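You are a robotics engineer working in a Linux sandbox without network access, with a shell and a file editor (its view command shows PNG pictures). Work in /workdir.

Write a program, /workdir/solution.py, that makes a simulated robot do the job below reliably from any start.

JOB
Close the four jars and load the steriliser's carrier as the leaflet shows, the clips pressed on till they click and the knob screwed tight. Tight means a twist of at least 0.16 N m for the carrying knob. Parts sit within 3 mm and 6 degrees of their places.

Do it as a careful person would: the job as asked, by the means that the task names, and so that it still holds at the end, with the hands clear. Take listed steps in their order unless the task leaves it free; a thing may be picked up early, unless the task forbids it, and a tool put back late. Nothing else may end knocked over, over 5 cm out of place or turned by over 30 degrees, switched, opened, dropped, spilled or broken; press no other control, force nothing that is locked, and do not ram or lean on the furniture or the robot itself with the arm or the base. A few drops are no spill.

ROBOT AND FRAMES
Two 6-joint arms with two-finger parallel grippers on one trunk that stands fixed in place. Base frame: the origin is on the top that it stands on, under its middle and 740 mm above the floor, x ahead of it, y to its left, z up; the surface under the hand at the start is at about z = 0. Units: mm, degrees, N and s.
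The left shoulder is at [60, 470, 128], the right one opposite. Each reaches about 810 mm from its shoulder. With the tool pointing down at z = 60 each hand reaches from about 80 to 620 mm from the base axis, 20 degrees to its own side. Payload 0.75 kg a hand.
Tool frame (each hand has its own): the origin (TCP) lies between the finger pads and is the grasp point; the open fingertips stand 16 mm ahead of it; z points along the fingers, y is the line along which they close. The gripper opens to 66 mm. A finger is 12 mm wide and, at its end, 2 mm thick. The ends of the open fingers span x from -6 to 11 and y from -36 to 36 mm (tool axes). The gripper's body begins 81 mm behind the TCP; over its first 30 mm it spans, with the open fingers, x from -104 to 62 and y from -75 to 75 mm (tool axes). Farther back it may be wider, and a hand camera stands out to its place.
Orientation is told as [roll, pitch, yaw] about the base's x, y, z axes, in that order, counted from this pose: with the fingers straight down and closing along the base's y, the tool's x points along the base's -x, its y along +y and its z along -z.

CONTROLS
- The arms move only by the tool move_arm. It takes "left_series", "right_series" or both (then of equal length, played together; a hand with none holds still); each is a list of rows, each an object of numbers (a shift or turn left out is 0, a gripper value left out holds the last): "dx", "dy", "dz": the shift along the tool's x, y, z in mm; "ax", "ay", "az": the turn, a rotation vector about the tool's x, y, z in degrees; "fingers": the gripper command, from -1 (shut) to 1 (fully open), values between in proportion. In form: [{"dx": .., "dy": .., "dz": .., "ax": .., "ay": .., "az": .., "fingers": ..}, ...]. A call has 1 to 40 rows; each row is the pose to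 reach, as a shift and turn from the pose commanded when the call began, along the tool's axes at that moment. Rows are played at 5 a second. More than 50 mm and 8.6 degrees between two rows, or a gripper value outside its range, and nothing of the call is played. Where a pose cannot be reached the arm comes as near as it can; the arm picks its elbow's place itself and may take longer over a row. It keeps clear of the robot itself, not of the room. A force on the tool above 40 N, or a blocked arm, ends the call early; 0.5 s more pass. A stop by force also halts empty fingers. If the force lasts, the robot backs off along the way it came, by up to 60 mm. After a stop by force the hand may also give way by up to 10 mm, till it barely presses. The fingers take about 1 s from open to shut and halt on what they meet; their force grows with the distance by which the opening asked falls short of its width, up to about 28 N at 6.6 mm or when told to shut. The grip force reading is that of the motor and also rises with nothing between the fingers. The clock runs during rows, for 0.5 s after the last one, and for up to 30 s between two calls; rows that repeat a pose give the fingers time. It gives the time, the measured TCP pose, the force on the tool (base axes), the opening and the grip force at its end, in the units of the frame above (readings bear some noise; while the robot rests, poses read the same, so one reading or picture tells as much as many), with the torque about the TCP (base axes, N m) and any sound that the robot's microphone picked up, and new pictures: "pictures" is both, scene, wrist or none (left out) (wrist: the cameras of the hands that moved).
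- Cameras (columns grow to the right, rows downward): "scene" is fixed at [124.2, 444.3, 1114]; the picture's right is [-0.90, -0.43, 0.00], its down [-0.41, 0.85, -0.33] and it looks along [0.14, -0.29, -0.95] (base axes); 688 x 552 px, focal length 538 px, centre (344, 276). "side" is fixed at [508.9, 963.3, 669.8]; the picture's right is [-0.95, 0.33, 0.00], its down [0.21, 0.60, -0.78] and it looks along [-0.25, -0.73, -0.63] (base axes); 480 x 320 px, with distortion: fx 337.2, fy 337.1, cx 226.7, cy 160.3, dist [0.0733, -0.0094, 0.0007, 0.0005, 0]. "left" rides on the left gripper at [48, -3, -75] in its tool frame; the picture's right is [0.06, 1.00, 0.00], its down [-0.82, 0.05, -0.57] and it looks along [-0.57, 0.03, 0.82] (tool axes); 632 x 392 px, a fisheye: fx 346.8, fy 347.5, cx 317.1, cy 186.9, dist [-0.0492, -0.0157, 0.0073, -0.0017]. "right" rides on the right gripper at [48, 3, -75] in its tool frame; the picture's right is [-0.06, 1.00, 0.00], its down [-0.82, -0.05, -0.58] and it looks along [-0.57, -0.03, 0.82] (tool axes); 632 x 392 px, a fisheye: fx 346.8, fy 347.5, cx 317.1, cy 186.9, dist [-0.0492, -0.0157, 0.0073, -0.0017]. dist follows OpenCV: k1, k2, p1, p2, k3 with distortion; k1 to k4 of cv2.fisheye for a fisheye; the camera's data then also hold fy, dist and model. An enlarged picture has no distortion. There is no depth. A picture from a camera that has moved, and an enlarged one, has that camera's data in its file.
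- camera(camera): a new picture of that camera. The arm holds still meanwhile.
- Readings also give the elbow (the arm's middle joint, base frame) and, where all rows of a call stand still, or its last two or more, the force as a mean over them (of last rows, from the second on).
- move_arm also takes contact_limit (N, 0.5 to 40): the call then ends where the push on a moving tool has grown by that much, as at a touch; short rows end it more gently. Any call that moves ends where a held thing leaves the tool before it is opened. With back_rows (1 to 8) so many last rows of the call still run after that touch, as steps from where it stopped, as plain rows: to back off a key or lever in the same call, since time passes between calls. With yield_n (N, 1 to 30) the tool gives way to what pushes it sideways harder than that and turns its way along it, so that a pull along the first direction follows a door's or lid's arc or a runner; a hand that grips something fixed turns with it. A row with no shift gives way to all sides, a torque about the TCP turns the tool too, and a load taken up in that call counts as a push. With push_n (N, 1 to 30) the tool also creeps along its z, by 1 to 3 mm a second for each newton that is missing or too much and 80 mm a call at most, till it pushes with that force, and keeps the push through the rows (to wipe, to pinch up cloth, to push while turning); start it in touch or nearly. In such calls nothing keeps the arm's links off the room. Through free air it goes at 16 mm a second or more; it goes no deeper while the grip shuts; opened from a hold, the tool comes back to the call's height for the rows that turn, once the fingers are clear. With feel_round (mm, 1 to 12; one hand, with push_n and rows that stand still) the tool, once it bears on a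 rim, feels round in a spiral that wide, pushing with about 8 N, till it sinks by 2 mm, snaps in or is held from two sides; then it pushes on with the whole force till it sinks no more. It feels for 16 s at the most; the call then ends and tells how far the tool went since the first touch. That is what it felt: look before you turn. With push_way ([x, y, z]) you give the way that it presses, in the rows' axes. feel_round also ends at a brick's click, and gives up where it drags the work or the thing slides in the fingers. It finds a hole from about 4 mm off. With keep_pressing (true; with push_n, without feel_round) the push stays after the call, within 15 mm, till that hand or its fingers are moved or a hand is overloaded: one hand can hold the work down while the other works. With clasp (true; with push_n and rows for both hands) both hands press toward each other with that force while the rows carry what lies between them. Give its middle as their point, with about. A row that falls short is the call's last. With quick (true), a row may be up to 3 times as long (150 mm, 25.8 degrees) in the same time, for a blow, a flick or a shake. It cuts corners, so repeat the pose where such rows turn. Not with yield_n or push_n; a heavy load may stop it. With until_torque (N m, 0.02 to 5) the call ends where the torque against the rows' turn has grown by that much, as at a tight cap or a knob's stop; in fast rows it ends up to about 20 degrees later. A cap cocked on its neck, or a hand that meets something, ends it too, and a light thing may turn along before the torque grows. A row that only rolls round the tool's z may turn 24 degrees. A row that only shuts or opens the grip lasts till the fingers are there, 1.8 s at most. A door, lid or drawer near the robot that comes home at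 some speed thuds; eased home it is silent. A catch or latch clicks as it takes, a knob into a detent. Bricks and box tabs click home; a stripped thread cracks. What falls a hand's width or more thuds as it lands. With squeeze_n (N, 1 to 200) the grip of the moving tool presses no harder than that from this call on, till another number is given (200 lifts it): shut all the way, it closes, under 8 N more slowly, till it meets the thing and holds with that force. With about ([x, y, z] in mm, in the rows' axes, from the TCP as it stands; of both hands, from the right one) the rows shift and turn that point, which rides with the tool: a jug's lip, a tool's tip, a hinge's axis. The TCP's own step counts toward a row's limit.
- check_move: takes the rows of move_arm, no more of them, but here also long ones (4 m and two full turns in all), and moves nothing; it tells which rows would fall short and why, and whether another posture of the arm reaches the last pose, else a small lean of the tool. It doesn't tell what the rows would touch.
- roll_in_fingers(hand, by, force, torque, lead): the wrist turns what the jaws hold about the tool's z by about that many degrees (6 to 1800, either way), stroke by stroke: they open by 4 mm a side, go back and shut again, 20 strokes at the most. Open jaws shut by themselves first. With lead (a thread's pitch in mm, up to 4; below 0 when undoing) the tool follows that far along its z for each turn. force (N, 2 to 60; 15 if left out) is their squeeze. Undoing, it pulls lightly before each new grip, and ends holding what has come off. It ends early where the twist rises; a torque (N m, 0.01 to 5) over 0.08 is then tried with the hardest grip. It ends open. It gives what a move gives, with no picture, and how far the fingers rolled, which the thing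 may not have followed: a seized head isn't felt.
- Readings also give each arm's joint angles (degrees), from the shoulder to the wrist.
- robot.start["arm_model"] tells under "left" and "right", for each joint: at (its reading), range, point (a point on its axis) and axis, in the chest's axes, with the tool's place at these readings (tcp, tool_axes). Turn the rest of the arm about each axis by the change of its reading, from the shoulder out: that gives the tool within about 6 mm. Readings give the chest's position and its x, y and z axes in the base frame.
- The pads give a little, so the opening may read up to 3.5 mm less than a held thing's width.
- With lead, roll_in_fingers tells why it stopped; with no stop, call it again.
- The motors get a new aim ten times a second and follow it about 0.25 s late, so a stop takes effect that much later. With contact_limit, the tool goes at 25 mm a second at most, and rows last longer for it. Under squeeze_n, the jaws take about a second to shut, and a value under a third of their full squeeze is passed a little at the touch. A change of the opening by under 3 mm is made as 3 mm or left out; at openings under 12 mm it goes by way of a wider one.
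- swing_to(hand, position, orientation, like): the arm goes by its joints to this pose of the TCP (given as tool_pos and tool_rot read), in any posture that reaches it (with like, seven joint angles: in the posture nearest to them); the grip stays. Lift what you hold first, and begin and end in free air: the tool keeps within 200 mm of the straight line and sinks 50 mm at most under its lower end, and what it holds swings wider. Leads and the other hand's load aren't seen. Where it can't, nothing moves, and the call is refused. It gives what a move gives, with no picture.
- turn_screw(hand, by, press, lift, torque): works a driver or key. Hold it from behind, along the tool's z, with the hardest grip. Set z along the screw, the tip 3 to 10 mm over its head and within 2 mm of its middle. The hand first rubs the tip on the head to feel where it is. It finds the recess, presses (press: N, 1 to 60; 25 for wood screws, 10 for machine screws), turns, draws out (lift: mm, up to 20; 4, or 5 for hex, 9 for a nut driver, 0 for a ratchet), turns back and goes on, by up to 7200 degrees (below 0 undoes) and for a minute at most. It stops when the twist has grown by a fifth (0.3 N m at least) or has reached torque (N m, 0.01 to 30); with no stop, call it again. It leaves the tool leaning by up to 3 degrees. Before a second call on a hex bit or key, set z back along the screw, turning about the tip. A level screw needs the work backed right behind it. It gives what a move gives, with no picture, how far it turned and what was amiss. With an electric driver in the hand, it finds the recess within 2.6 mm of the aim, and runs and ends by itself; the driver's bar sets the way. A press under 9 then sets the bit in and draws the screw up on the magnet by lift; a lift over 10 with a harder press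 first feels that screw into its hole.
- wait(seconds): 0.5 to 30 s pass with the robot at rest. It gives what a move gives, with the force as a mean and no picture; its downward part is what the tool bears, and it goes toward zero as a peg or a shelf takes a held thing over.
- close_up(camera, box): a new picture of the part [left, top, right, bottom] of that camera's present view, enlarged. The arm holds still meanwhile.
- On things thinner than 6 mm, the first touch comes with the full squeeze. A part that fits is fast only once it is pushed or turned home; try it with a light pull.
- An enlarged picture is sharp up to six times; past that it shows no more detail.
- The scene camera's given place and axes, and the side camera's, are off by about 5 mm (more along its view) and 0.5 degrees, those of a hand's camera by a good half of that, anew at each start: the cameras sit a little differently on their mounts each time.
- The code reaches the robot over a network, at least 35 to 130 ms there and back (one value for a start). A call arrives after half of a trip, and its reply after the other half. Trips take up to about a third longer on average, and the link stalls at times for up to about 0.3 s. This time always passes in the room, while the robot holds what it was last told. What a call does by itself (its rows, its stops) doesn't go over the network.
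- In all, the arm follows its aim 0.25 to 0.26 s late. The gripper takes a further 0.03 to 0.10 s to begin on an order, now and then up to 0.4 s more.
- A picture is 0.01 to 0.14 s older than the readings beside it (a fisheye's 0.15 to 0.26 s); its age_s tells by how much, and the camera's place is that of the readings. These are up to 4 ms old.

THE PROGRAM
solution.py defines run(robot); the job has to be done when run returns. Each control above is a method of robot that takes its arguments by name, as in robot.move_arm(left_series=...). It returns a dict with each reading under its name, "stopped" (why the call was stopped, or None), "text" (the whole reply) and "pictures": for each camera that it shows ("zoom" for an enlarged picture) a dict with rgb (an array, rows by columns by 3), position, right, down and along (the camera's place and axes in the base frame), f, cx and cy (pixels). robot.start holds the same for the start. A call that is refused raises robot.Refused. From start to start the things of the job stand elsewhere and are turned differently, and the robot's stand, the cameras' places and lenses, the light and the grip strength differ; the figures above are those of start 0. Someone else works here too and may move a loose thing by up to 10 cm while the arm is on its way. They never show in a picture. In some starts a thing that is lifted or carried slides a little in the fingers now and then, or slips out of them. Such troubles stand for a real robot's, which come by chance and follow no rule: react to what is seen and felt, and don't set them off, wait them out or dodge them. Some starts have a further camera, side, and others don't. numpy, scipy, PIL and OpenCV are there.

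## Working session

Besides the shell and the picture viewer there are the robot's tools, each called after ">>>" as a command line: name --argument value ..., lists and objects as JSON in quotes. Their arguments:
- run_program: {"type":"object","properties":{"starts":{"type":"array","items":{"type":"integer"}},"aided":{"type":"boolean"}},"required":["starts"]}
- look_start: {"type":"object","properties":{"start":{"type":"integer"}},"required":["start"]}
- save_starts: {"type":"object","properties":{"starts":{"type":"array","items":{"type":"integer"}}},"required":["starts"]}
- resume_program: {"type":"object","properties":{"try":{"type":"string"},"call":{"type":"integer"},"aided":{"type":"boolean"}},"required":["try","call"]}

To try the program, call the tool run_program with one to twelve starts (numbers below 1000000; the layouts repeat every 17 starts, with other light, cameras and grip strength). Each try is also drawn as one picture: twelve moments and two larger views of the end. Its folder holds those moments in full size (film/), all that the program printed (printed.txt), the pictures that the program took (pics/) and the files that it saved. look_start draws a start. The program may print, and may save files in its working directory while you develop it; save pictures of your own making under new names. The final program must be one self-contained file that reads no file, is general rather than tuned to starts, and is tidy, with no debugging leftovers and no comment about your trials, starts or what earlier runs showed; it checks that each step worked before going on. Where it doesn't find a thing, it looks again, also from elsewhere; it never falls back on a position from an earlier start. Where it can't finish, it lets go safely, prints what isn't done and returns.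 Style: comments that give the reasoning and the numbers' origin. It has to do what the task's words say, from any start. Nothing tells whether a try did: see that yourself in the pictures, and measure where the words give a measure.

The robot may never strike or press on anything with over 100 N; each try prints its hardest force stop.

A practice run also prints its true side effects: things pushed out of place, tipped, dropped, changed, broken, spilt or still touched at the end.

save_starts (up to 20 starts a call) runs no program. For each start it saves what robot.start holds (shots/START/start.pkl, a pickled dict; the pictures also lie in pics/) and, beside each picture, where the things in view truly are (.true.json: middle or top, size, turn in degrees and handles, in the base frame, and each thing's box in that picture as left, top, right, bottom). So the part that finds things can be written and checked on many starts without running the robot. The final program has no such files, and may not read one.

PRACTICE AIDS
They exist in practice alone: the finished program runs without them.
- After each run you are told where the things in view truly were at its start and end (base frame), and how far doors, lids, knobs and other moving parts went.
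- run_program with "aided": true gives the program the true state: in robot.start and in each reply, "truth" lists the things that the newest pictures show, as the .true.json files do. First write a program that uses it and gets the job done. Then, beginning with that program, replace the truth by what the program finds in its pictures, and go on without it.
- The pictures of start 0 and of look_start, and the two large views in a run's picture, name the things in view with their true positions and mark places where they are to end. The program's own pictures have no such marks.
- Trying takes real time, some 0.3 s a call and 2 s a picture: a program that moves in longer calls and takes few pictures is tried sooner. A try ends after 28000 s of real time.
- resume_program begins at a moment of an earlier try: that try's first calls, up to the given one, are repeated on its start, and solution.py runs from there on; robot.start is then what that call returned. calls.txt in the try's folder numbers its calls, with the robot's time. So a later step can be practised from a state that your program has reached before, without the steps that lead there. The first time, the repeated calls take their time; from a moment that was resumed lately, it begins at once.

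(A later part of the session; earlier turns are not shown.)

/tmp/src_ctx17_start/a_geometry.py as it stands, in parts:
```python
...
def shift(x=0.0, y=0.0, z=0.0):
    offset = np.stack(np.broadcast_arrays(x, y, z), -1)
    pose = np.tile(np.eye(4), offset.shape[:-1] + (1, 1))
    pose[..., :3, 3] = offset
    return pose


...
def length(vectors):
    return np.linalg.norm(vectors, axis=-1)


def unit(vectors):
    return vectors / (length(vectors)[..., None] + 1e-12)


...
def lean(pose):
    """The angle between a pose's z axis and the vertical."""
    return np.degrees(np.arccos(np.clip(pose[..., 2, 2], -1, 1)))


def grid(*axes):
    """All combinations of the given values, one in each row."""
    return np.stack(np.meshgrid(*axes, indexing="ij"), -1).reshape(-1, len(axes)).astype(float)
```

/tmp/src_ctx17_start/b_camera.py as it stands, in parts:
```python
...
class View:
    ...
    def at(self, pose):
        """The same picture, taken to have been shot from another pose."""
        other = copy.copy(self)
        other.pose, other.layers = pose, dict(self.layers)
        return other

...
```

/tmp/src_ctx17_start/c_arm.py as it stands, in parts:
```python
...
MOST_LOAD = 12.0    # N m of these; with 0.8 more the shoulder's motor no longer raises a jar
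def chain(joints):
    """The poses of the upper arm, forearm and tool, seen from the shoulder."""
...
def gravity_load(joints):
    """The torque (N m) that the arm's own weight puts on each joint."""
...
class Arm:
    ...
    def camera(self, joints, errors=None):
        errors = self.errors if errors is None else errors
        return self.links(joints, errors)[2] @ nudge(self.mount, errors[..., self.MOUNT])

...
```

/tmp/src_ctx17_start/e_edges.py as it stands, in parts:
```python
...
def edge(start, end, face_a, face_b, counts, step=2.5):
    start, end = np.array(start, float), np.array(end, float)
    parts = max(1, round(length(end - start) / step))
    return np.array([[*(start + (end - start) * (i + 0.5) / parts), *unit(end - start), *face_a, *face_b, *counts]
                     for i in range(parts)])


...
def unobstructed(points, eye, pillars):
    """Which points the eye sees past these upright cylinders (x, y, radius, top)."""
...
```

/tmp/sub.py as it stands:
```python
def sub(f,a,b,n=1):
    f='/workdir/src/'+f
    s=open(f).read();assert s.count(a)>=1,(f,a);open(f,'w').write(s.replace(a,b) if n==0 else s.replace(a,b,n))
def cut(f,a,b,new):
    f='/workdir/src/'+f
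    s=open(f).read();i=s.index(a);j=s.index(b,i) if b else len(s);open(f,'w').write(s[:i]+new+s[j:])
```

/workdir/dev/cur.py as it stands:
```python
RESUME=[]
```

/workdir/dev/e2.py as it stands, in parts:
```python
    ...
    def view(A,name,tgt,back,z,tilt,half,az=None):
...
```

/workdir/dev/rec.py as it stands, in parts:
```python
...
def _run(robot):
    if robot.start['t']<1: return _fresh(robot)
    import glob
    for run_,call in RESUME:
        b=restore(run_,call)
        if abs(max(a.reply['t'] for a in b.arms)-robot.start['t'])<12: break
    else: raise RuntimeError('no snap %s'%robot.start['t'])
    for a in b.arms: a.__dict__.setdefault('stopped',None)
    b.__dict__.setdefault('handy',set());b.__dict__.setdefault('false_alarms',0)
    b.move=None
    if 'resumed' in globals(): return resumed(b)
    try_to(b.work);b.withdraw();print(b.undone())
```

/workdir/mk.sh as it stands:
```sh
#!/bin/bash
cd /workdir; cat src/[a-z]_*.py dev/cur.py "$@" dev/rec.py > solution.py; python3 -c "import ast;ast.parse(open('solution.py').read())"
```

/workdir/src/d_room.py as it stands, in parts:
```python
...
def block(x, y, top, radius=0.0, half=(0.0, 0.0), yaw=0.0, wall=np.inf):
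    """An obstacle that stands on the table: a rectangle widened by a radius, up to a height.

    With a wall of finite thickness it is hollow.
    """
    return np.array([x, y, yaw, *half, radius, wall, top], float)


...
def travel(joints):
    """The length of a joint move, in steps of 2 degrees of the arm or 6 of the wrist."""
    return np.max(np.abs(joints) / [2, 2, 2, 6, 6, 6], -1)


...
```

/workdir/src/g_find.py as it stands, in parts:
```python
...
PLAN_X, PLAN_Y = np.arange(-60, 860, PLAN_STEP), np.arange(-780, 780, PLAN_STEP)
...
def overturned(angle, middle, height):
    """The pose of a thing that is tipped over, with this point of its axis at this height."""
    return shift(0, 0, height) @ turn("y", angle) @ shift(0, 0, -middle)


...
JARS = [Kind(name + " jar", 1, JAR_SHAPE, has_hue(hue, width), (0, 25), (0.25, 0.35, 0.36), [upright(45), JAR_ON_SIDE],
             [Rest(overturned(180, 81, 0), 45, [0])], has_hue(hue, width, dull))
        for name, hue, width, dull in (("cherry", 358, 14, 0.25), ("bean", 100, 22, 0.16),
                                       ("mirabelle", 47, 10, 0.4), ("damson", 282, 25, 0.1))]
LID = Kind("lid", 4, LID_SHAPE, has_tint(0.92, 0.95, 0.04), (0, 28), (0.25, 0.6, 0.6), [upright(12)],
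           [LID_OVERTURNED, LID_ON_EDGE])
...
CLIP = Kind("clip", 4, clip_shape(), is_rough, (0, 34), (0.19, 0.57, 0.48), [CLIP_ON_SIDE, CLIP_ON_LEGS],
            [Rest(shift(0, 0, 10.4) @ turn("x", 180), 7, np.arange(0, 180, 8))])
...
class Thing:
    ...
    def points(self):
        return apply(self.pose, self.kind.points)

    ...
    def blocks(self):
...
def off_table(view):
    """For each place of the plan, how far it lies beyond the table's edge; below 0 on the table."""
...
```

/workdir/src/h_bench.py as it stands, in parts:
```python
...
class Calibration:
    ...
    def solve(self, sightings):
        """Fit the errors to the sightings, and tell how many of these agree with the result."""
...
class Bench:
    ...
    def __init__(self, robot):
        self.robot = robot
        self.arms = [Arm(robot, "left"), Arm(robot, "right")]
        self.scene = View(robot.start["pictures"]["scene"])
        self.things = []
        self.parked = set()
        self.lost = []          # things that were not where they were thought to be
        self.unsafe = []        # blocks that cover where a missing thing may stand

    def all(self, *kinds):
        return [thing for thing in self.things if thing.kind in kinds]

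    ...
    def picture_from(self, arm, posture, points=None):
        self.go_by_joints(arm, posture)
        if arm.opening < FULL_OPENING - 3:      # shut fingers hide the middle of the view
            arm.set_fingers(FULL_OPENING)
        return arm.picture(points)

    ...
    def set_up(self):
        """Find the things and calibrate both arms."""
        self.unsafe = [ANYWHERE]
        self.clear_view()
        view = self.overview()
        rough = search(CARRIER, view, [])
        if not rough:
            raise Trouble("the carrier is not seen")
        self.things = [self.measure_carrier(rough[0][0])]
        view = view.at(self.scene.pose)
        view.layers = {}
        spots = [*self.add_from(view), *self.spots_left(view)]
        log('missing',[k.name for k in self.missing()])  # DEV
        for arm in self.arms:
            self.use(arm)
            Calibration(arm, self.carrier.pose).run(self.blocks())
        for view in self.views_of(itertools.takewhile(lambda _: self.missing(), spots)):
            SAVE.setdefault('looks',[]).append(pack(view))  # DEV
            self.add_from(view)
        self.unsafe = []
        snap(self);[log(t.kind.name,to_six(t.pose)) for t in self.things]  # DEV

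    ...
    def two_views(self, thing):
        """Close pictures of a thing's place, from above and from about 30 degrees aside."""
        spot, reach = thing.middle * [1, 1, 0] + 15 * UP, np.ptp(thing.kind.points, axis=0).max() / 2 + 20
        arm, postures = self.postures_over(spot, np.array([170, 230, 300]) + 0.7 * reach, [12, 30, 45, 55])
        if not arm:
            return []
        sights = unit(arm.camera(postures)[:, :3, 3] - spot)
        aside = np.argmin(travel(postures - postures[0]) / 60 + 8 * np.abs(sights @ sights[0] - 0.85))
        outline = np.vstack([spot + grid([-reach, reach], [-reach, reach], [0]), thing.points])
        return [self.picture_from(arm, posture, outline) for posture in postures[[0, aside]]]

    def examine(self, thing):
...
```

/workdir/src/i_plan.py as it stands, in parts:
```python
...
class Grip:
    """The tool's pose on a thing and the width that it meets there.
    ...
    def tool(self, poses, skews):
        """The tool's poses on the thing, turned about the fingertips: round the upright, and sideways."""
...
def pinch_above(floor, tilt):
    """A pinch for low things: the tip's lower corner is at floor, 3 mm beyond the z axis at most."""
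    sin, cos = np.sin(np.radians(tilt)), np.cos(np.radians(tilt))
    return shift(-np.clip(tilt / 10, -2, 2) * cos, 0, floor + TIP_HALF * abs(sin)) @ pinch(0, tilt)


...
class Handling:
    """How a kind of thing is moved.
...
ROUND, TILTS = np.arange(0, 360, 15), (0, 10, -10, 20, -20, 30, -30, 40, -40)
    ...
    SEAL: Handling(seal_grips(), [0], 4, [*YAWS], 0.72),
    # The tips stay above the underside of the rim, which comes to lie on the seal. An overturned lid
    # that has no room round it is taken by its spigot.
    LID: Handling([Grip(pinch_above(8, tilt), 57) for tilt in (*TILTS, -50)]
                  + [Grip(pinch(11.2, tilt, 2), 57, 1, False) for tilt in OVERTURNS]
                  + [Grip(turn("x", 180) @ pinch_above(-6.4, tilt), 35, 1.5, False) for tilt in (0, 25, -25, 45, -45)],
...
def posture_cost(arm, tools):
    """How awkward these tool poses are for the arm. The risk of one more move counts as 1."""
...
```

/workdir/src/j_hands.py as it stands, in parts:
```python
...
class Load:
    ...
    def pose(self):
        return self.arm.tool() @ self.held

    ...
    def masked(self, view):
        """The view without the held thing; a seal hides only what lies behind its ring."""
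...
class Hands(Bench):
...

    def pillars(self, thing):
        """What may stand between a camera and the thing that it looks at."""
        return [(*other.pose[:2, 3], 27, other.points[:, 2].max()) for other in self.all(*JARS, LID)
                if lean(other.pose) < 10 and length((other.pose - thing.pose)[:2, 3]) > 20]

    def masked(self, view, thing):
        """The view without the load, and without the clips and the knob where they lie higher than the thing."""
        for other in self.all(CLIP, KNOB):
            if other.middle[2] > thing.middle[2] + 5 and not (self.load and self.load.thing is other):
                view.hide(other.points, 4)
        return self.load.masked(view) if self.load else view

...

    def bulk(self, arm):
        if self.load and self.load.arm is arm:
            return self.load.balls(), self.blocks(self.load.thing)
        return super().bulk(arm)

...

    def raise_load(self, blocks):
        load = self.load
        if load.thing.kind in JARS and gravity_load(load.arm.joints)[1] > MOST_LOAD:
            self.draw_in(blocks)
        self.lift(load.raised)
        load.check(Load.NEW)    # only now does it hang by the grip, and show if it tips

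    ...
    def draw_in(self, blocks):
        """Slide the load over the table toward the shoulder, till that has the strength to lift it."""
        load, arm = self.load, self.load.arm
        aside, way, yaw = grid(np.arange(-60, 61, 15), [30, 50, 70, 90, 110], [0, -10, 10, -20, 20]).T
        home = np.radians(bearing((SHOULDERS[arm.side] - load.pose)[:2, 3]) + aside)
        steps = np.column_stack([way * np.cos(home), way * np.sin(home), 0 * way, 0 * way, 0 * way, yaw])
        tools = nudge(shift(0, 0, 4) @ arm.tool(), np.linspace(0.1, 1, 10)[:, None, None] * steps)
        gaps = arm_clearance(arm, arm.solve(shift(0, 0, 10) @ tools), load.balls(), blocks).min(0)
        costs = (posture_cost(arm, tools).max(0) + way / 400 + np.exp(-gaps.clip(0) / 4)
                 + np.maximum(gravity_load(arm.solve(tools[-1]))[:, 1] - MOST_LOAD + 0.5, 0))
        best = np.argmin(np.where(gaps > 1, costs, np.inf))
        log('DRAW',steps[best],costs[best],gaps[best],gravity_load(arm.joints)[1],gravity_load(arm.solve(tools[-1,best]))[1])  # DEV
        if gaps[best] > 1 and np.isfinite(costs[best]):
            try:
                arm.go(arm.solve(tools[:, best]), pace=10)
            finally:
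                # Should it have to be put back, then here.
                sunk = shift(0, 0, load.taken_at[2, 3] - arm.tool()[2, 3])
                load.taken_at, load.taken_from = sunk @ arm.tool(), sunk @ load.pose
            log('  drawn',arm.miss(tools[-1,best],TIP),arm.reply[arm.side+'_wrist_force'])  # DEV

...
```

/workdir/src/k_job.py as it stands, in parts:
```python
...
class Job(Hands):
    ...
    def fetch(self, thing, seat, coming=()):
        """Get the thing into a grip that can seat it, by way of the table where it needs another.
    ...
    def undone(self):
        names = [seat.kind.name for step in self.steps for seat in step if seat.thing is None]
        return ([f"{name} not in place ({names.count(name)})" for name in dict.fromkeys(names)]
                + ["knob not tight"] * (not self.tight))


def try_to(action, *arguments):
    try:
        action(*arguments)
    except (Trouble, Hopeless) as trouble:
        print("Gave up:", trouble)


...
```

```bash
cd /workdir; python3 - <<'E'
exec(open('dev/sub.py').read())
sub('i_plan.py','''    # The tips stay above the underside of the rim, which comes to lie on the seal. An overturned lid
    # that has no room round it is taken by its spigot.
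    LID: Handling([Grip(pinch_above(8, tilt), 57) for tilt in (*TILTS, -50)]
''','''    # The tips stay above the underside of the rim, which comes to lie on the seal. Where there is no
    # room round it, they only just reach its middle, or take it by its spigot if it is overturned.
    LID: Handling([Grip(pinch_above(8, tilt), 57) for tilt in (*TILTS, -50)]
                  + [Grip(shift(4.5 * np.sign(tilt)) @ pinch_above(8, tilt), 57, 3, False) for tilt in (40, -45, -60)]
''')
# examine: views that the jars do not block
cut('j_hands.py','''    def pillars(self, thing):''','''    def masked(self, view, thing):''','')
sub('h_bench.py','''    def bulk(self, arm):''','''    def pillars(self, thing):
        """What may stand between a camera and the thing that it looks at."""
        return [(*other.pose[:2, 3], 27, other.points[:, 2].max()) for other in self.all(*JARS, LID)
                if lean(other.pose) < 10 and length((other.pose - thing.pose)[:2, 3]) > 20]

    def bulk(self, arm):''')
E
ls runs/041_start275/*.snap runs/041_start277/*.snap | tr '\n' ' '; grep -E "TROUBLE|plan|EXAMINE|found" runs/041_start275/out.txt | awk -F'[][]' '$2>=540 && $2<700' | cut -c1-200; grep -vE "cal |settle" runs/041_start277/out.txt | awk -F'[][]' '$2>=180 && $2<215' | cut -c1-200
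```

```text
runs/041_start275/s0086.snap runs/041_start275/s0113.snap runs/041_start275/s0126.snap runs/041_start275/s0149.snap runs/041_start275/s0158.snap runs/041_start275/s0180.snap runs/041_start275/s0193.snap runs/041_start275/s0215.snap runs/041_start275/s0226.snap runs/041_start275/s0252.snap runs/041_start275/s0273.snap runs/041_start275/s0299.snap runs/041_start275/s0320.snap runs/041_start275/s0344.snap runs/041_start275/s0410.snap runs/041_start275/s0466.snap runs/041_start275/s0485.snap runs/041_start275/s0506.snap runs/041_start275/s0517.snap runs/041_start275/s0538.snap runs/041_start275/s0547.snap runs/041_start275/s0563.snap runs/041_start275/s0565.snap runs/041_start275/s0624.snap runs/041_start275/s0635.snap runs/041_start275/s0645.snap runs/041_start275/s0654.snap runs/041_start275/s0663.snap runs/041_start275/s0792.snap runs/041_start275/s0951.snap runs/041_start277/s0087.snap runs/041_start277/s0112.snap runs/041_start277/s0123.snap runs/041_start277/s0145.snap runs/041_start277/s0154.snap runs/041_start277/s0177.snap runs/041_start277/s0188.snap runs/041_start277/s0207.snap runs/041_start277/s0209.snap [547] plan [('left', 0, 0, [382.0, 45.0])] 1.09
[563] TROUBLE the left arm was stopped: stopped in row 8 (left hand): the held thing left the tool; the commanded pose is now the measured one ['  File "solution.py", line 1435, in go_by_joints', '   
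[565] TROUBLE the lid is not where it was ['  File "solution.py", line 2683, in recover', '    ~~~~~~~~~~~~~~~~~^^', '    raise Lost(load.thing)']
[570]   found lid ['[227. 391.   9.] 0.46/0.79']
[576] EXAMINE lid [353.2  219.97 156.97] {0} [] score 0.29 [346.15 207.68  24.17  72.13  62.97 -77.25] 86.32658930939043
[576] EXAMINE lid [353.2  219.97 156.97] {0} [14, 30] score 0.29 [346.15 207.68  24.17  72.13  62.97 -77.25] 86.32658930939043
[592]   found lid ['[227. 391.   9.] 0.68/0.91', '[746. 312.   9.] 0.26/0.15']
[592]   found lid ['[227. 391.   9.] 0.46/0.79', '[332. 170.   9.] 0.53/0.70']
[600] EXAMINE lid [331.55 169.67   8.5 ] {0, 26, 12.0} [] score 0.50 [331.93 168.02  34.08   3.89 179.77   7.11] 175.47303637787607
[600] EXAMINE lid [331.55 169.67   8.5 ] {0, 26, 12.0} [14, 30] score 0.92 [ 332.57  168.88   34.43   -4.75 -178.21  -19.5 ] 167.49815280551033
[600] plan [('left', 1, 10, [291.0, 42.0])] 1.13
[635] TROUBLE the lid cannot be brought to its place from where it seems to be ['                      ~~~~^^^^^^^^^^^^^^^^^^^^^^^^^^^^^^^^^^^^^^^^^^^^^^^^^^^^^^^^', '                           ^^^^^^
[639]   found lid []
[645] EXAMINE lid [332.5  171.29  24.89] {0, 26, 12.0} [] score 0.47 [ 332.79  169.07   35.85   -3.73 -179.68   -6.94] 175.5730137737381
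[645] EXAMINE lid [332.5  171.29  24.89] {0, 26, 12.0} [14, 30] score 0.92 [ 332.62  169.03   34.47   -4.42 -178.23  -19.49] 167.50236191268027
[645] TROUBLE the lid cannot be brought to its place from where it seems to be ['                      ~~~~^^^^^^^^^^^^^^^^^^^^^^^^^^^^^^^^^^^^^^^^^^^^^^^^^^^^^^^^', '                           ^^^^^^
[648]   found lid []
[654] EXAMINE lid [332.55 171.44  24.93] {0, 26, 12.0} [] score 0.46 [ 332.46  168.52   35.1     2.23 -179.57   -6.56] 175.80332874032172
[654] EXAMINE lid [332.55 171.44  24.93] {0, 26, 12.0} [14, 30] score 0.92 [ 332.64  168.96   34.42   -4.35 -178.2   -19.55] 167.4645769777796
[654] TROUBLE the lid cannot be brought to its place from where it seems to be ['                      ~~~~^^^^^^^^^^^^^^^^^^^^^^^^^^^^^^^^^^^^^^^^^^^^^^^^^^^^^^^^', '                           ^^^^^^
[657]   found lid []
[663] EXAMINE lid [332.57 171.38  24.87] {0, 26, 12.0} [] score 0.48 [ 332.25  168.37   34.43   -7.9  -178.85   -6.79] 175.57203968275698
[663] EXAMINE lid [332.57 171.38  24.87] {0, 26, 12.0} [14, 30] score 0.92 [ 332.66  169.03   34.26   -4.73 -178.19  -19.51] 167.4861045605831
[663] TROUBLE the lid cannot be brought to its place from where it seems to be ['                      ~~~~^^^^^^^^^^^^^^^^^^^^^^^^^^^^^^^^^^^^^^^^^^^^^^^^^^^^^^^^', '                           ^^^^^^
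[666]   found lid []
[681]   found lid ['[745. 324.   9.] 0.25/0.10']
[681]   found lid ['[332. 171.   9.] 0.61/0.71', '[277.  -5.   9.] 0.68/0.63', '[397. 130.   9.] 0.60/0.55', '[273. 123.   9.] 0.25/0.56']
[690] EXAMINE lid [277.29  -5.18   8.5 ] {0, 26, 12.0} [] score 0.43 [274.91  12.85  39.14 -31.8   85.7   32.09] 89.82771198331316
[690] EXAMINE lid [277.29  -5.18   8.5 ] {0, 26, 12.0} [14, 30] score 0.43 [274.91  12.85  39.14 -31.8   85.7   32.09] 89.82771198331316
[690]   found lid ['[330. 172.   9.] 0.43/0.64', '[270.  33.   9.] 0.39/0.61', '[264.  90.   9.] 0.26/0.34', '[745. 324.   9.] 0.25/0.10']
[182]   down 7.8 [ 0.06 -0.28  7.63] [0.9, -1.8, 1.9] None None
[183]   down -1.5 [ 1.07 -2.27  0.67] [7.9, -9.0, 10.3] None None
[188] measure bean jar moved [-0.97  2.98 -0.03  1.93  0.37  0.89] score 0.70 seen 1.00
[188] LET GO bean jar [-0.66  0.15  0.67] 0.8649102655016634 1.8072053786907283
[188]    truth bean jar [419.0, 23.0, 53.0] -137.0 0 [12.0, 93.0]
[188] PLACED bean jar [-0.66  0.15  0.67] 0.8649102655016634 1.8072053786907283 t 313.8
[188]    truth bean jar [419.0, 23.0, 53.0] -137.0 0 [12.0, 93.0]
[188] plan [('left', 13, 45, [150.0, 200.0]), ('left', 0, 0, [426.0, 102.0])] 3.22
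[193] measure cherry jar moved [ 0.49 -0.25 -2.39 -1.25  0.68  0.37] score 0.53 seen 1.00
[200] measure cherry jar moved [ 0.07  3.12 -0.31  0.12  0.    0.22] score 0.54 seen 1.00
[201]   in 8 [ 1.26 -0.11  0.59]
[202]   in 0 [ 0.62 -0.56 -0.79]
[203] gripped 49.9 32.4 skew 0
[204]   lift [ 0.59 -0.18 -0.34]
[206]   scores 0.60 0.62 
[206] in hand cherry jar [ 1.04  0.21 -0.65  0.03  0.39  0.48] score 0.62 seen 0.62 open 49.9 slide [ 1.27 -0.02 -2.12  0.03 -0.13  0.48]
[207] TROUBLE the left arm was stopped: stopped in row 5 (left hand): the held thing left the tool; the commanded pose is now the measured one ['  File "solution.py", line 1435, in go_by_joints', '   
[209] TROUBLE the cherry jar is not where it was ['  File "solution.py", line 2683, in recover', '    ~~~~~~~~~~~~~~~~~^^', '    raise Lost(load.thing)']
[209] STEP BACK
[210] look_around [190.61 660.31   0.  ] ['cherry jar']
[214]   found cherry jar []
```

```bash
cd /workdir; python3 - <<'E'
exec(open('dev/sub.py').read())
sub('h_bench.py','''        sights = unit(arm.camera(postures)[:, :3, 3] - spot)
        aside = np.argmin(travel(postures - postures[0]) / 60 + 8 * np.abs(sights @ sights[0] - 0.85))
        outline = np.vstack([spot + grid([-reach, reach], [-reach, reach], [0]), thing.points])
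        return [self.picture_from(arm, posture, outline) for posture in postures[[0, aside]]]
''','''        eyes, square, pillars = arm.camera(postures)[:, :3, 3], grid([-1, 0, 1], [-1, 0, 1], [0]), self.pillars(thing)
        hidden = np.array([1 - unobstructed(spot + 15 * square, eye, pillars).mean() for eye in eyes])
        sights, first = unit(eyes - spot), np.argmin(hidden + np.linspace(0, 1, len(eyes)))
        aside = np.argmin(travel(postures - postures[first]) / 60 + 8 * np.abs(sights @ sights[first] - 0.85) + 6 * hidden)
        outline = np.vstack([spot + reach * square, thing.points])
        return [self.picture_from(arm, posture, outline) for posture in postures[[first, aside]]]
''')
sub('h_bench.py','''        self.unsafe = []        # blocks that cover where a missing thing may stand
''','''        self.unsafe = []        # blocks that cover where a missing thing may stand
        self.table = None       # what off_table() tells
''')
sub('h_bench.py','''        view.layers = {}
        spots =''','''        view.layers = {}
        self.table = off_table(view)
        spots =''')
sub('h_bench.py','''    def bulk(self, arm):''','''    def from_edge(self, poses):
        """How far these poses are inside the table's edge."""
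        cells = (np.searchsorted(axis[:-1], poses[..., i, 3]) for i, axis in enumerate((PLAN_X, PLAN_Y)))
        return -self.table[tuple(cells)]

    def bulk(self, arm):''')
sub('j_hands.py','''        if load.thing.kind in JARS and gravity_load(load.arm.joints)[1] > MOST_LOAD:
            self.draw_in(blocks)
''','''        if self.unease(load.arm.tool()) > 1:
            self.draw_in(blocks)
''')
sub('j_hands.py','''    def raise_load(self, blocks):
''','''    def unease(self, tools):
        """Over 1 where the shoulder is too weak to lift the load, or it would be lifted beside the table's edge."""
        load = self.load
        strain = gravity_load(load.arm.solve(tools))[..., 1] - MOST_LOAD if load.thing.kind in JARS else -1
        return np.maximum(1 + 2 * strain, (130 - self.from_edge(tools)) / 55).clip(0)

    def raise_load(self, blocks):
''')
sub('j_hands.py','''        """Slide the load over the table toward the shoulder, till that has the strength to lift it."""''','''        """Slide the load over the table toward the shoulder, to where it can be lifted at ease."""''')
sub('j_hands.py','np.arange(-60, 61, 15), [30, 50, 70, 90, 110]','np.arange(-90, 91, 15), [30, 50, 70, 90, 110]')
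sub('j_hands.py','''        costs = (posture_cost(arm, tools).max(0) + way / 400 + np.exp(-gaps.clip(0) / 4)
                 + np.maximum(gravity_load(arm.solve(tools[-1]))[:, 1] - MOST_LOAD + 0.5, 0))
''','''        costs = posture_cost(arm, tools).max(0) + way / 400 + np.exp(-gaps.clip(0) / 4) + self.unease(tools[-1]) / 2
''')
s=open('dev/rec.py').read()
s=s.replace("    b.move=None\n","""    b.move=None
    if getattr(b,'table',None) is None:
        d=_pk.load(open(f'/workdir/runs/{run_}/rec.pkl','rb'))[2]['overviews'][0]
        v=object.__new__(View);v.__dict__.update(d);v.rgb=cv2.imdecode(d['rgb'],1);v.layers={}
        v.hidden=np.unpackbits(d['hidden'])[:v.rgb.shape[0]*v.rgb.shape[1]].reshape(v.rgb.shape[:2])>0
        b.table=off_table(v.at(b.scene.pose))
""")
open('dev/rec.py','w').write(s)
E
echo "RESUME=[('041_start275',635),('041_start277',188),('041_start272',247)]" > dev/cur.py; ./mk.sh; grep -n "^ *63[3-6] \|^ *63[3-6]\b" runs/041_start275/calls.txt | head -5 | cut -c1-150
```

```text
633:633 961.6 s move_arm
634:634 962.7 s wait
635:635 962.8 s close_up
636:636 971.0 s move_arm
```

```bash
cd /workdir; cat >> dev/cur.py <<'E'
def resumed(b):
    try_to(b.attempt,b.advance,6);print(b.undone())
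E
./mk.sh
```

```text
(no output)
```

>>> resume_program --try "041_start275" --call 635 --aided true

```text
start 275: the program ran to its end; ended at 1106 s after 88 calls; force stops 0; side effects: none; picture: runs/042_start275/film.png
truly, at the start (base frame, mm): jar carrier middle [347.0, 91.0, 74.0], turned -88.0 degrees; cherry jar middle [232.0, 567.0, 41.0], turned 160.0 degrees; rubber seal middle [232.0, -103.0, 18.0], turned 170.0 degrees; glass lid middle [458.0, 374.0, 9.0], turned -13.0 degrees; bean jar middle [138.0, 280.0, 41.0], turned 84.0 degrees; rubber seal middle [218.0, -186.0, 18.0], turned 170.0 degrees; glass lid middle [432.0, 288.0, 9.0], turned -95.0 degrees; mirabelle jar middle [365.0, 589.0, 41.0], turned 24.0 degrees; rubber seal middle [203.0, -269.0, 18.0], turned 170.0 degrees; glass lid middle [309.0, 258.0, 9.0], turned 96.0 degrees; damson jar middle [410.0, 491.0, 41.0], turned 161.0 degrees; rubber seal middle [189.0, -352.0, 18.0], turned 170.0 degrees; glass lid middle [239.0, 391.0, 9.0], turned -2.0 degrees; preserving thermometer middle [491.0, -96.0, 98.0], turned -92.0 degrees; spring clip middle [192.0, 0.0, 7.0], turned -108.0 degrees; spring clip middle [618.0, 0.0, 7.0], turned -87.0 degrees
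truly, at the end (base frame, mm): jar carrier middle [347.0, 91.0, 74.0], turned -88.0 degrees; cherry jar middle [392.0, 139.0, 53.0], turned 25.0 degrees; rubber seal middle [396.0, 143.0, 92.0], turned 47.0 degrees; glass lid middle [393.0, 139.0, 95.0], turned 4.0 degrees; bean jar middle [395.0, 45.0, 53.0], turned 96.0 degrees; rubber seal middle [307.0, 46.0, 92.0], turned 47.0 degrees; glass lid middle [395.0, 45.0, 95.0], turned 71.0 degrees; mirabelle jar middle [298.0, 136.0, 53.0], turned -52.0 degrees; rubber seal middle [398.0, 41.0, 92.0], turned -44.0 degrees; glass lid middle [298.0, 135.0, 95.0], turned 83.0 degrees; damson jar middle [303.0, 42.0, 53.0], turned 50.0 degrees; rubber seal middle [301.0, 133.0, 92.0], turned -43.0 degrees; glass lid middle [303.0, 42.0, 95.0], turned -90.0 degrees; preserving thermometer middle [491.0, -96.0, 98.0], turned -92.0 degrees; spring clip middle [192.0, 0.0, 7.0], turned -108.0 degrees; spring clip middle [618.0, 0.0, 7.0], turned -87.0 degrees
Trouble: the left arm was stopped: stopped in row 6 (left hand): the held thing left the tool; the commanded pose is now the measured one
Trouble: the lid is not where it was
['clip not in place (4)', 'knob not in place (1)', 'thermometer not in place (1)', 'knob not tight']
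```

```bash
cd /workdir; grep -vE "cal |settle" runs/042_start275/out.txt | cut -c1-200; ls runs/042_start275/v*
```

```text
[635] plan [('left', 24, 135, [350.0, 451.0]), ('left', 8, 40, [382.0, 45.0])] 5.8
[640] measure lid moved [-0.15  0.36 -0.2   0.   -1.    5.53] score 0.94 seen 0.97
[645] measure lid moved [ 0.18  0.05  0.18  0.08 -0.01 -0.48] score 0.95 seen 0.91
[646]   in 8 [-1.34  0.32  0.27]
[647]   in 0 [ 0.87 -0.64  1.04]
[648] gripped 35.0 32.8 skew [0. 0.]
[649]   lift [-0.4   0.39 -1.26]
[651]   scores 0.96 0.96 
[651] in hand lid [-0.28 -0.   -0.39  0.01 -0.27  0.38] score 0.96 seen 0.71 open 35.0 slide [-2.32 -0.01 -1.06  0.01 -0.57  0.38]
[656]   scores 0.93 0.93 
[656] in hand lid [-0.   -0.01 -0.01  0.    0.04  0.  ] score 0.93 seen 0.71 open 35.0 slide [-2.33 -0.02 -1.06  0.01 -0.53  0.38]
[659]   down -1.5 [-0.26 -0.3  -0.08] [-1.7, 1.6, 7.7] None None
[661] plan [('left', 8, 40, [382.0, 45.0])] 2.23
[666] measure lid moved [-1.32 -0.33 -0.34  0.11  0.05  0.03] score 0.88 seen 1.00
[671] measure lid moved [-0.31 -0.04  0.08  0.04  0.   -0.09] score 0.89 seen 1.00
[672]   in 8 [0.05 0.7  0.57]
[673]   in 0 [-0.25 -0.14  0.18]
[674] gripped 55.2 33.1 skew [0. 0.]
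[675]   lift [ 0.26 -0.31  0.12]
[677]   scores 0.88 0.88 
[677] in hand lid [-0.2   0.03  0.11 -0.02  0.    0.03] score 0.88 seen 0.81 open 55.2 slide [ 0.72  0.02 -0.72 -0.02  0.03  0.03]
[678] TROUBLE the left arm was stopped: stopped in row 6 (left hand): the held thing left the tool; the commanded pose is now the measured one ['  File "solution.py", line 1452, in go_by_joints', '   
[680] TROUBLE the lid is not where it was ['  File "solution.py", line 2728, in recover', '    ~~~~~~~~~~~~~~~~~^^', '    raise Lost(load.thing)']
[680] STEP BACK
[681] look_around [367.56 460.86   0.  ] ['lid']
[685]   found lid ['[360. 519.   9.] 0.73/0.82']
[691] EXAMINE lid [360.49 518.8    8.5 ] {0} [] score 0.83 [360.9  519.86   0.3    0.05  -0.04   2.06] 0.06443794871630913
[691]    truth glass lid [371.0, 520.0, 9.0] 132.0 0 [0.0, 17.0]
[691] plan [('left', 0, 0, [382.0, 45.0])] 1.1
[695] measure lid moved [ 0.2  -0.2  -0.08 -0.04  0.07 -0.05] score 0.96 seen 1.00
[700] measure lid moved [-0.24 -0.16  0.12 -0.01  0.02  0.33] score 0.96 seen 1.00
[701]   in 8 [ 0.58 -0.2   0.22]
[702]   in 0 [ 0.03 -0.64  0.71]
[703] gripped 55.5 32.3 skew [0. 0.]
[704]   lift [-0.1   0.64 -0.36]
[706]   scores 0.92 0.92 
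[706] in hand lid [ 0.22  0.14 -0.05 -0.18  0.07 -0.08] score 0.92 seen 0.84 open 55.5 slide [ 0.13  0.1  -0.45 -0.18  0.09 -0.08]
[709] measure seal moved [ 0.05 -1.47 -0.43 -0.22 -0.06 -0.95] score 0.81 seen 1.00
[712]   scores 0.93 0.93 
[712] in hand lid [ 0.01  0.01 -0.   -0.03  0.01  0.  ] score 0.93 seen 0.84 open 55.5 slide [ 0.14  0.1  -0.45 -0.21  0.1  -0.08]
[717]   down 4.2 [0.19 0.28 6.16] [14.8, -17.7, 1.8] None None
[718]   down -1.5 [ 0.02 -0.18  1.56] [13.1, -16.7, 3.1] None None
[723] measure lid moved [-0.01  0.36 -0.05 -0.43  0.1   0.57] score 0.94 seen 1.00
[723] LET GO lid [-0.17  0.02  1.08] 0.4866522612920079 0.5677450595616079
[723]    truth glass lid [395.0, 45.0, 95.0] 71.0 1 [87.0, 104.0]
[723] PLACED lid [-0.17  0.02  1.08] 0.4866522612920079 0.5677450595616079 t 1106.1
[723]    truth glass lid [395.0, 45.0, 95.0] 71.0 1 [87.0, 104.0]
[723] real time 1037 cpu 28 peak 308
runs/042_start275/v0640_001.jpg
runs/042_start275/v0645_002.jpg
runs/042_start275/v0651_003.jpg
runs/042_start275/v0656_004.jpg
runs/042_start275/v0666_005.jpg
runs/042_start275/v0671_006.jpg
runs/042_start275/v0677_007.jpg
runs/042_start275/v0691_008.jpg
runs/042_start275/v0691_009.jpg
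runs/042_start275/v0695_010.jpg
runs/042_start275/v0700_011.jpg
runs/042_start275/v0706_012.jpg
runs/042_start275/v0709_013.jpg
runs/042_start275/v0712_014.jpg
runs/042_start275/v0723_015.jpg
runs/042_start275/views.pkl
```

>>> resume_program --try "041_start277" --call 188 --aided true

```text
start 277: the program ran to its end; ended at 431 s after 83 calls; force stops 0; side effects: none; picture: runs/043_start277/film.png
truly, at the start (base frame, mm): jar carrier middle [368.0, 65.0, 74.0], turned -84.0 degrees; cherry jar middle [150.0, 674.0, 25.0], turned 165.0 degrees; rubber seal middle [280.0, -137.0, 18.0], turned 179.0 degrees; glass lid middle [620.0, 37.0, 9.0], turned 156.0 degrees; bean jar middle [351.0, 425.0, 41.0], turned -17.0 degrees; rubber seal middle [279.0, -221.0, 18.0], turned 179.0 degrees; glass lid middle [319.0, 269.0, 9.0], turned 84.0 degrees; mirabelle jar middle [422.0, 273.0, 41.0], turned -107.0 degrees; rubber seal middle [278.0, -305.0, 18.0], turned 179.0 degrees; glass lid middle [462.0, 365.0, 9.0], turned 61.0 degrees; damson jar middle [222.0, 353.0, 41.0], turned -132.0 degrees; rubber seal middle [276.0, -389.0, 18.0], turned 179.0 degrees; glass lid middle [461.0, 597.0, 9.0], turned -166.0 degrees; preserving thermometer middle [548.0, -176.0, 98.0], turned -104.0 degrees; spring clip middle [605.0, -65.0, 7.0], turned 58.0 degrees; spring clip middle [412.0, -146.0, 7.0], turned -123.0 degrees
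truly, at the end (base frame, mm): jar carrier middle [368.0, 65.0, 74.0], turned -84.0 degrees; cherry jar middle [410.0, 116.0, 53.0], turned 93.0 degrees; rubber seal middle [280.0, -137.0, 18.0], turned 179.0 degrees; glass lid middle [620.0, 37.0, 9.0], turned 156.0 degrees; bean jar middle [419.0, 23.0, 53.0], turned -137.0 degrees; rubber seal middle [279.0, -221.0, 18.0], turned 179.0 degrees; glass lid middle [319.0, 269.0, 9.0], turned 84.0 degrees; mirabelle jar middle [317.0, 106.0, 53.0], turned -133.0 degrees; rubber seal middle [278.0, -305.0, 18.0], turned 179.0 degrees; glass lid middle [462.0, 365.0, 9.0], turned 61.0 degrees; damson jar middle [326.0, 14.0, 53.0], turned 157.0 degrees; rubber seal middle [276.0, -389.0, 18.0], turned 179.0 degrees; glass lid middle [461.0, 597.0, 9.0], turned -166.0 degrees; preserving thermometer middle [548.0, -176.0, 98.0], turned -104.0 degrees; spring clip middle [605.0, -65.0, 7.0], turned 58.0 degrees; spring clip middle [412.0, -146.0, 7.0], turned -123.0 degrees
Trouble: the cherry jar hangs askew
['seal not in place (4)', 'lid not in place (4)', 'clip not in place (4)', 'knob not in place (1)', 'thermometer not in place (1)', 'knob not tight']
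```

>>> resume_program --try "041_start272" --call 247 --aided true

```text
start 272: the program ran to its end; ended at 544 s after 69 calls; force stops 0; side effects: none; picture: runs/044_start272/film.png
truly, at the start (base frame, mm): jar carrier middle [374.0, 45.0, 74.0], turned -92.0 degrees; cherry jar middle [193.0, 301.0, 41.0], turned -99.0 degrees; rubber seal middle [223.0, -137.0, 18.0], turned 178.0 degrees; glass lid middle [552.0, 182.0, 9.0], turned 3.0 degrees; bean jar middle [488.0, 333.0, 41.0], turned 152.0 degrees; rubber seal middle [220.0, -221.0, 18.0], turned 178.0 degrees; glass lid middle [178.0, 41.0, 9.0], turned 155.0 degrees; mirabelle jar middle [474.0, 588.0, 41.0], turned 169.0 degrees; rubber seal middle [217.0, -305.0, 18.0], turned 178.0 degrees; glass lid middle [425.0, 451.0, 9.0], turned 24.0 degrees; damson jar middle [554.0, 74.0, 41.0], turned 128.0 degrees; rubber seal middle [214.0, -389.0, 18.0], turned 178.0 degrees; glass lid middle [209.0, 419.0, 9.0], turned 134.0 degrees; preserving thermometer middle [573.0, -157.0, 98.0], turned -92.0 degrees; spring clip middle [649.0, -237.0, 7.0], turned 86.0 degrees; spring clip middle [551.0, -19.0, 7.0], turned -44.0 degrees
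truly, at the end (base frame, mm): jar carrier middle [412.0, -41.0, 74.0], turned -88.0 degrees; cherry jar middle [457.0, 6.0, 53.0], turned -26.0 degrees; rubber seal middle [223.0, -137.0, 18.0], turned 178.0 degrees; glass lid middle [552.0, 182.0, 9.0], turned 3.0 degrees; bean jar middle [460.0, -86.0, 53.0], turned 100.0 degrees; rubber seal middle [220.0, -221.0, 18.0], turned 178.0 degrees; glass lid middle [178.0, 41.0, 9.0], turned 155.0 degrees; mirabelle jar middle [363.0, 3.0, 53.0], turned 109.0 degrees; rubber seal middle [217.0, -305.0, 18.0], turned 178.0 degrees; glass lid middle [425.0, 451.0, 9.0], turned 24.0 degrees; damson jar middle [366.0, -90.0, 53.0], turned 158.0 degrees; rubber seal middle [214.0, -389.0, 18.0], turned 178.0 degrees; glass lid middle [209.0, 419.0, 9.0], turned 134.0 degrees; preserving thermometer middle [573.0, -157.0, 98.0], turned -92.0 degrees; spring clip middle [649.0, -237.0, 7.0], turned 86.0 degrees; spring clip middle [551.0, -19.0, 7.0], turned -44.0 degrees
['seal not in place (4)', 'lid not in place (4)', 'clip not in place (4)', 'knob not in place (1)', 'thermometer not in place (1)', 'knob not tight']
```

```bash
cd /workdir; grep -vE "cal |settle" runs/043_start277/out.txt | cut -c1-200 | head -32; echo; grep -E "plan|BRING|TROUBLE|PLACED" runs/044_start272/out.txt | cut -c1-200
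```

```text
[188] plan [('left', 13, 45, [150.0, 200.0]), ('left', 0, 0, [426.0, 102.0])] 3.22
[193] measure cherry jar moved [ 0.24 -0.42 -2.08 -1.67  0.56 -0.07] score 0.58 seen 1.00
[200] measure cherry jar moved [-0.54 -1.27 -0.01 -0.52  0.12  0.11] score 0.61 seen 1.00
[201]   in 8 [1.3  0.17 0.95]
[202]   in 0 [ 0.35 -1.41 -0.96]
[205] gripped 49.9 32.5 skew [0. 0.]
[205] DRAW [  22.46 -107.68    0.      0.      0.     10.  ] 0.866393058460217 7.569185056689314 6.914225257983467 4.7263542770154805
[206]   drawn [-1.02  0.39  0.15] [2.0, 6.7, -7.6]
[207]   lift [ 0.41  1.83 -1.26]
[209]   scores 0.22 0.63 WIDE !
[209] in hand cherry jar [-10.65  -0.02  -4.78   0.73  -3.73   0.82] score 0.69 seen 0.74 open 49.9 slide [-8.43 -0.09 -8.22  0.73 -3.85  0.82]
[209] TROUBLE the cherry jar hangs askew ['  File "solution.py", line 2219, in raise_load', '    ~~~~~~~~~~^^^^^^^^^^', '    raise Trouble(f"the {self.thing.kind.name} hangs askew")']
[215] plan [('left', 12, 45, [110.0, 200.0]), ('left', 0, 0, [426.0, 102.0])] 3.32
[219] measure cherry jar moved [1.19 9.75 0.91 1.7  0.02 0.12] score 0.75 seen 0.89
[224] measure cherry jar moved [ 0.05 -0.58  0.46 -0.07 -0.03  0.38] score 0.79 seen 0.89
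[225]   in 8 [1.1  0.76 0.64]
[226]   in 0 [-0.38 -0.23  0.3 ]
[227] gripped 50.3 33.1 skew [0. 0.]
[228]   lift [ 0.35  1.77 -1.59]
[230]   scores 0.81 0.82 
[230] in hand cherry jar [-0.26  0.11 -0.43 -0.01  0.07 -0.19] score 0.83 seen 0.73 open 50.3 slide [-0.62  0.   -1.85 -0.01  0.19 -0.19]
[234]   scores 0.91 0.90 
[234] in hand cherry jar [ 0.08 -0.07  0.34  0.1   0.29  0.14] score 0.92 seen 0.73 open 50.3 slide [-0.67  0.05 -1.66  0.09  0.48 -0.06]
[239]   down -1.5 [-0.02  0.02  0.81] [1.8, -3.4, 11.1] None None
[241] plan [('left', 0, 0, [426.0, 102.0])] 1.08
[245] measure cherry jar moved [ 0.45  0.32  0.88  0.43 -0.07  1.52] score 0.87 seen 1.00
[250] measure cherry jar moved [-0.05 -0.32  0.03 -0.18  0.07  2.45] score 0.88 seen 1.00
[251]   in 8 [-0.23 -0.57  0.69]
[252]   in 0 [-0.83  0.63  0.02]
[253] gripped 54.6 32.1 skew [0. 0.]
[254]   lift [-0.44  1.46 -0.54]
[256]   scores 0.88 0.88 

[247] plan [('left', 0, 0, [110.0, 160.0]), ('right', 4, 20, [465.0, -85.0])] 2.44
[274] plan [('right', 4, 20, [465.0, -85.0])] 1.32
[316] PLACED bean jar [-1.18  1.94  0.24] -0.5631740971473391 1.4126679067808043 t 543.4
```

```bash
cd /workdir; cat > dev/cur.py <<'E'
RESUME=[('041_start272',247)]
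def resumed(b):
    t=min(b.all(CLIP),key=lambda t:length(t.middle-[560,-15,0]))
    coming = [part + block(0, 0, 4, 6) for upper in itertools.chain(*b.steps[:4]) for part in Thing(upper.kind, upper.pose(b.carrier)).blocks()]
    def go():
        t=min(b.all(CLIP),key=lambda t:length(t.middle-[560,-15,0]))
        b.fetch(t,b.steps[3][0],coming)
    try_to(b.attempt,go,4)
E
./mk.sh
```

```text
(no output)
```

>>> resume_program --try "041_start272" --call 247 --aided true

```text
start 272: the program ran to its end; ended at 486 s after 32 calls; force stops 0; side effects: none; picture: runs/045_start272/film.png
truly, at the start (base frame, mm): jar carrier middle [374.0, 45.0, 74.0], turned -92.0 degrees; cherry jar middle [193.0, 301.0, 41.0], turned -99.0 degrees; rubber seal middle [223.0, -137.0, 18.0], turned 178.0 degrees; glass lid middle [552.0, 182.0, 9.0], turned 3.0 degrees; bean jar middle [488.0, 333.0, 41.0], turned 152.0 degrees; rubber seal middle [220.0, -221.0, 18.0], turned 178.0 degrees; glass lid middle [178.0, 41.0, 9.0], turned 155.0 degrees; mirabelle jar middle [474.0, 588.0, 41.0], turned 169.0 degrees; rubber seal middle [217.0, -305.0, 18.0], turned 178.0 degrees; glass lid middle [425.0, 451.0, 9.0], turned 24.0 degrees; damson jar middle [554.0, 74.0, 41.0], turned 128.0 degrees; rubber seal middle [214.0, -389.0, 18.0], turned 178.0 degrees; glass lid middle [209.0, 419.0, 9.0], turned 134.0 degrees; preserving thermometer middle [573.0, -157.0, 98.0], turned -92.0 degrees; spring clip middle [649.0, -237.0, 7.0], turned 86.0 degrees; spring clip middle [551.0, -19.0, 7.0], turned -44.0 degrees
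truly, at the end (base frame, mm): jar carrier middle [412.0, -41.0, 74.0], turned -88.0 degrees; cherry jar middle [457.0, 6.0, 53.0], turned -26.0 degrees; rubber seal middle [223.0, -137.0, 18.0], turned 178.0 degrees; glass lid middle [552.0, 182.0, 9.0], turned 3.0 degrees; bean jar middle [488.0, 333.0, 41.0], turned 152.0 degrees; rubber seal middle [220.0, -221.0, 18.0], turned 178.0 degrees; glass lid middle [178.0, 41.0, 9.0], turned 155.0 degrees; mirabelle jar middle [363.0, 3.0, 53.0], turned 109.0 degrees; rubber seal middle [217.0, -305.0, 18.0], turned 178.0 degrees; glass lid middle [425.0, 451.0, 9.0], turned 24.0 degrees; damson jar middle [366.0, -90.0, 53.0], turned 158.0 degrees; rubber seal middle [214.0, -389.0, 18.0], turned 178.0 degrees; glass lid middle [209.0, 419.0, 9.0], turned 134.0 degrees; preserving thermometer middle [573.0, -157.0, 98.0], turned -92.0 degrees; spring clip middle [649.0, -237.0, 7.0], turned 86.0 degrees; spring clip middle [301.0, 195.0, 7.0], turned -60.0 degrees
```

```bash
cd /workdir; grep -vE "cal |settle" runs/045_start272/out.txt | cut -c1-200 | head -40; ls runs/045_start272/v*jpg
```

```text
[247] plan [('left', 32, 30, [305.0, 197.0]), ('left', 4, 45, [190.0, 240.0]), ('left', 11, 30, [464.0, 8.0])] 8.78
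[252] measure clip moved [-1.06 -1.03 -0.28  0.04 -0.15  1.07] score 0.78 seen 1.00
[259] measure clip moved [-0.09  0.02  0.38 -0.29  0.13 -0.1 ] score 0.80 seen 1.00
[260]   in 8 [ 0.4   0.13 -0.44]
[261]   in 0 [-0.37  1.6  -0.34]
[266] gripped 2.4 33.0 skew [25. 10.]
[267]   lift [0.64 0.79 3.  ]
[269]   scores 0.83 0.83 
[269] in hand clip [ 2.14  0.72  1.4  -0.99 -0.37  2.37] score 0.83 seen 0.84 open 2.4 slide [ 0.77  0.07  0.11 -1.   -0.19  2.37]
[274]   scores 0.73 0.74 
[274] in hand clip [-0.01 -0.06  0.19 -0.11 -0.19 -0.05] score 0.73 seen 0.84 open 2.4 slide [ 0.83 -0.    0.19 -1.12 -0.38  2.33]
[277]   down -1.5 [-0.27 -0.34 -0.32] [0.2, 1.8, 8.4] None None
[279] real time 46 cpu 6 peak 311
runs/045_start272/v0252_001.jpg
runs/045_start272/v0259_002.jpg
runs/045_start272/v0269_003.jpg
runs/045_start272/v0274_004.jpg
```

```bash
cd /workdir; echo "RESUME=[]" > dev/cur.py; cat /tmp/t25.py; for s in 270 271 273 274 276 280 281; do echo == $s; grep -E "TROUBLE" runs/041_start$s/out.txt | cut -c1-110; done
```

```text
exec(open('/workdir/dev/lib.py').read())
import re
from multiprocessing import Pool
def truth(*a): pass
LOG=[]
def log(*a): LOG.append(a)
what=sys.argv[1]
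def job_(run):
    out=[]
    if not os.path.exists(f'/workdir/runs/{run}/views.pkl'): return out
    L=open(f'/workdir/runs/{run}/out.txt').read().splitlines();seen=set()
    for i,l in enumerate(L):
        e=re.match(r'\[(\d+)\] EXAMINE (.*?) \[([^\]]*)\].*score (\S+) \[([^\]]*)\]',l)
        if not e or what not in e[2] or e[1] in seen: continue
        seen.add(e[1]);call=int(e[1])
        if run=='040_start262' and call>450: continue
        snaps=[s for s in sorted(glob.glob(f'/workdir/runs/{run}/s*.snap')) if int(s[-9:-5])<=call]
        job=loadsnap(snaps[-1]);kind=[k for k in KINDS if k.name==e[2]][0]
        job.things=[t for t in job.things if t.kind is not kind]
        V=[v for c,v,p,_ in views(run,call,call)][:2]
        job.two_views=lambda thing:V
        th=Thing(kind,np.eye(4));th.pose=shift(*(np.array(e[3].split(),float)-th.middle)[:2])
        ok=job.examine(th)
        out.append(f'{run} {call} {e[2]} old {e[4]} new {ok} {LOG[-1][5]} {th.middle.round()} lean {lean(th.pose):.0f} | {L[i+1][6:90] if "truth" in L[i+1] else ""}')
    return out
runs=sorted(os.path.basename(r) for r in glob.glob('/workdir/runs/03[7-9]_*')+glob.glob('/workdir/runs/04*_*'))
with Pool(2) as P:
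    for o in P.imap(job_,runs):
        for l in o: print(l)
== 270
[301] TROUBLE the damson jar does not go in ['    ~~~~~~~~~~^^^^^^^^^^^^^', '    tool = self.put_in(seat)', ' 
[316] TROUBLE the damson jar is not where it was ['  File "solution.py", line 2134, in look_at', '           ~
[367] TROUBLE the damson jar sits askew ['  File "solution.py", line 2476, in fill', '    ~~~~~~~~~~^^^^^^^^^^
== 271
[247] TROUBLE the bean jar hangs askew ['  File "solution.py", line 2236, in carry', '    ~~~~~~~~~~^^', '    
== 273
[153] TROUBLE the left arm was stopped: stopped in row 6 (left hand): the held thing left the tool; the comman
[155] TROUBLE the cherry jar is not where it was ['  File "solution.py", line 2683, in recover', '    ~~~~~~~~
[203] TROUBLE the mirabelle jar is not where it was ['  File "solution.py", line 2134, in look_at', '         
== 274
[653] TROUBLE the clip sits askew ['  File "solution.py", line 2499, in mount', '    ~~~~~~~~~~~~~~~^^^^^^^^^^
== 276
[963] TROUBLE the clip sits askew ['  File "solution.py", line 2499, in mount', '    ~~~~~~~~~~~~~~~^^^^^^^^^^
== 280
[96] TROUBLE the mirabelle jar is not where it was ['  File "solution.py", line 2134, in look_at', '          
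[260] TROUBLE the seal is not held as it should be ['  File "solution.py", line 2173, in raise_load', '    ~~~
== 281
[898] TROUBLE the clip sits askew ['  File "solution.py", line 2499, in mount', '    ~~~~~~~~~~~~~~~^^^^^^^^^^
```

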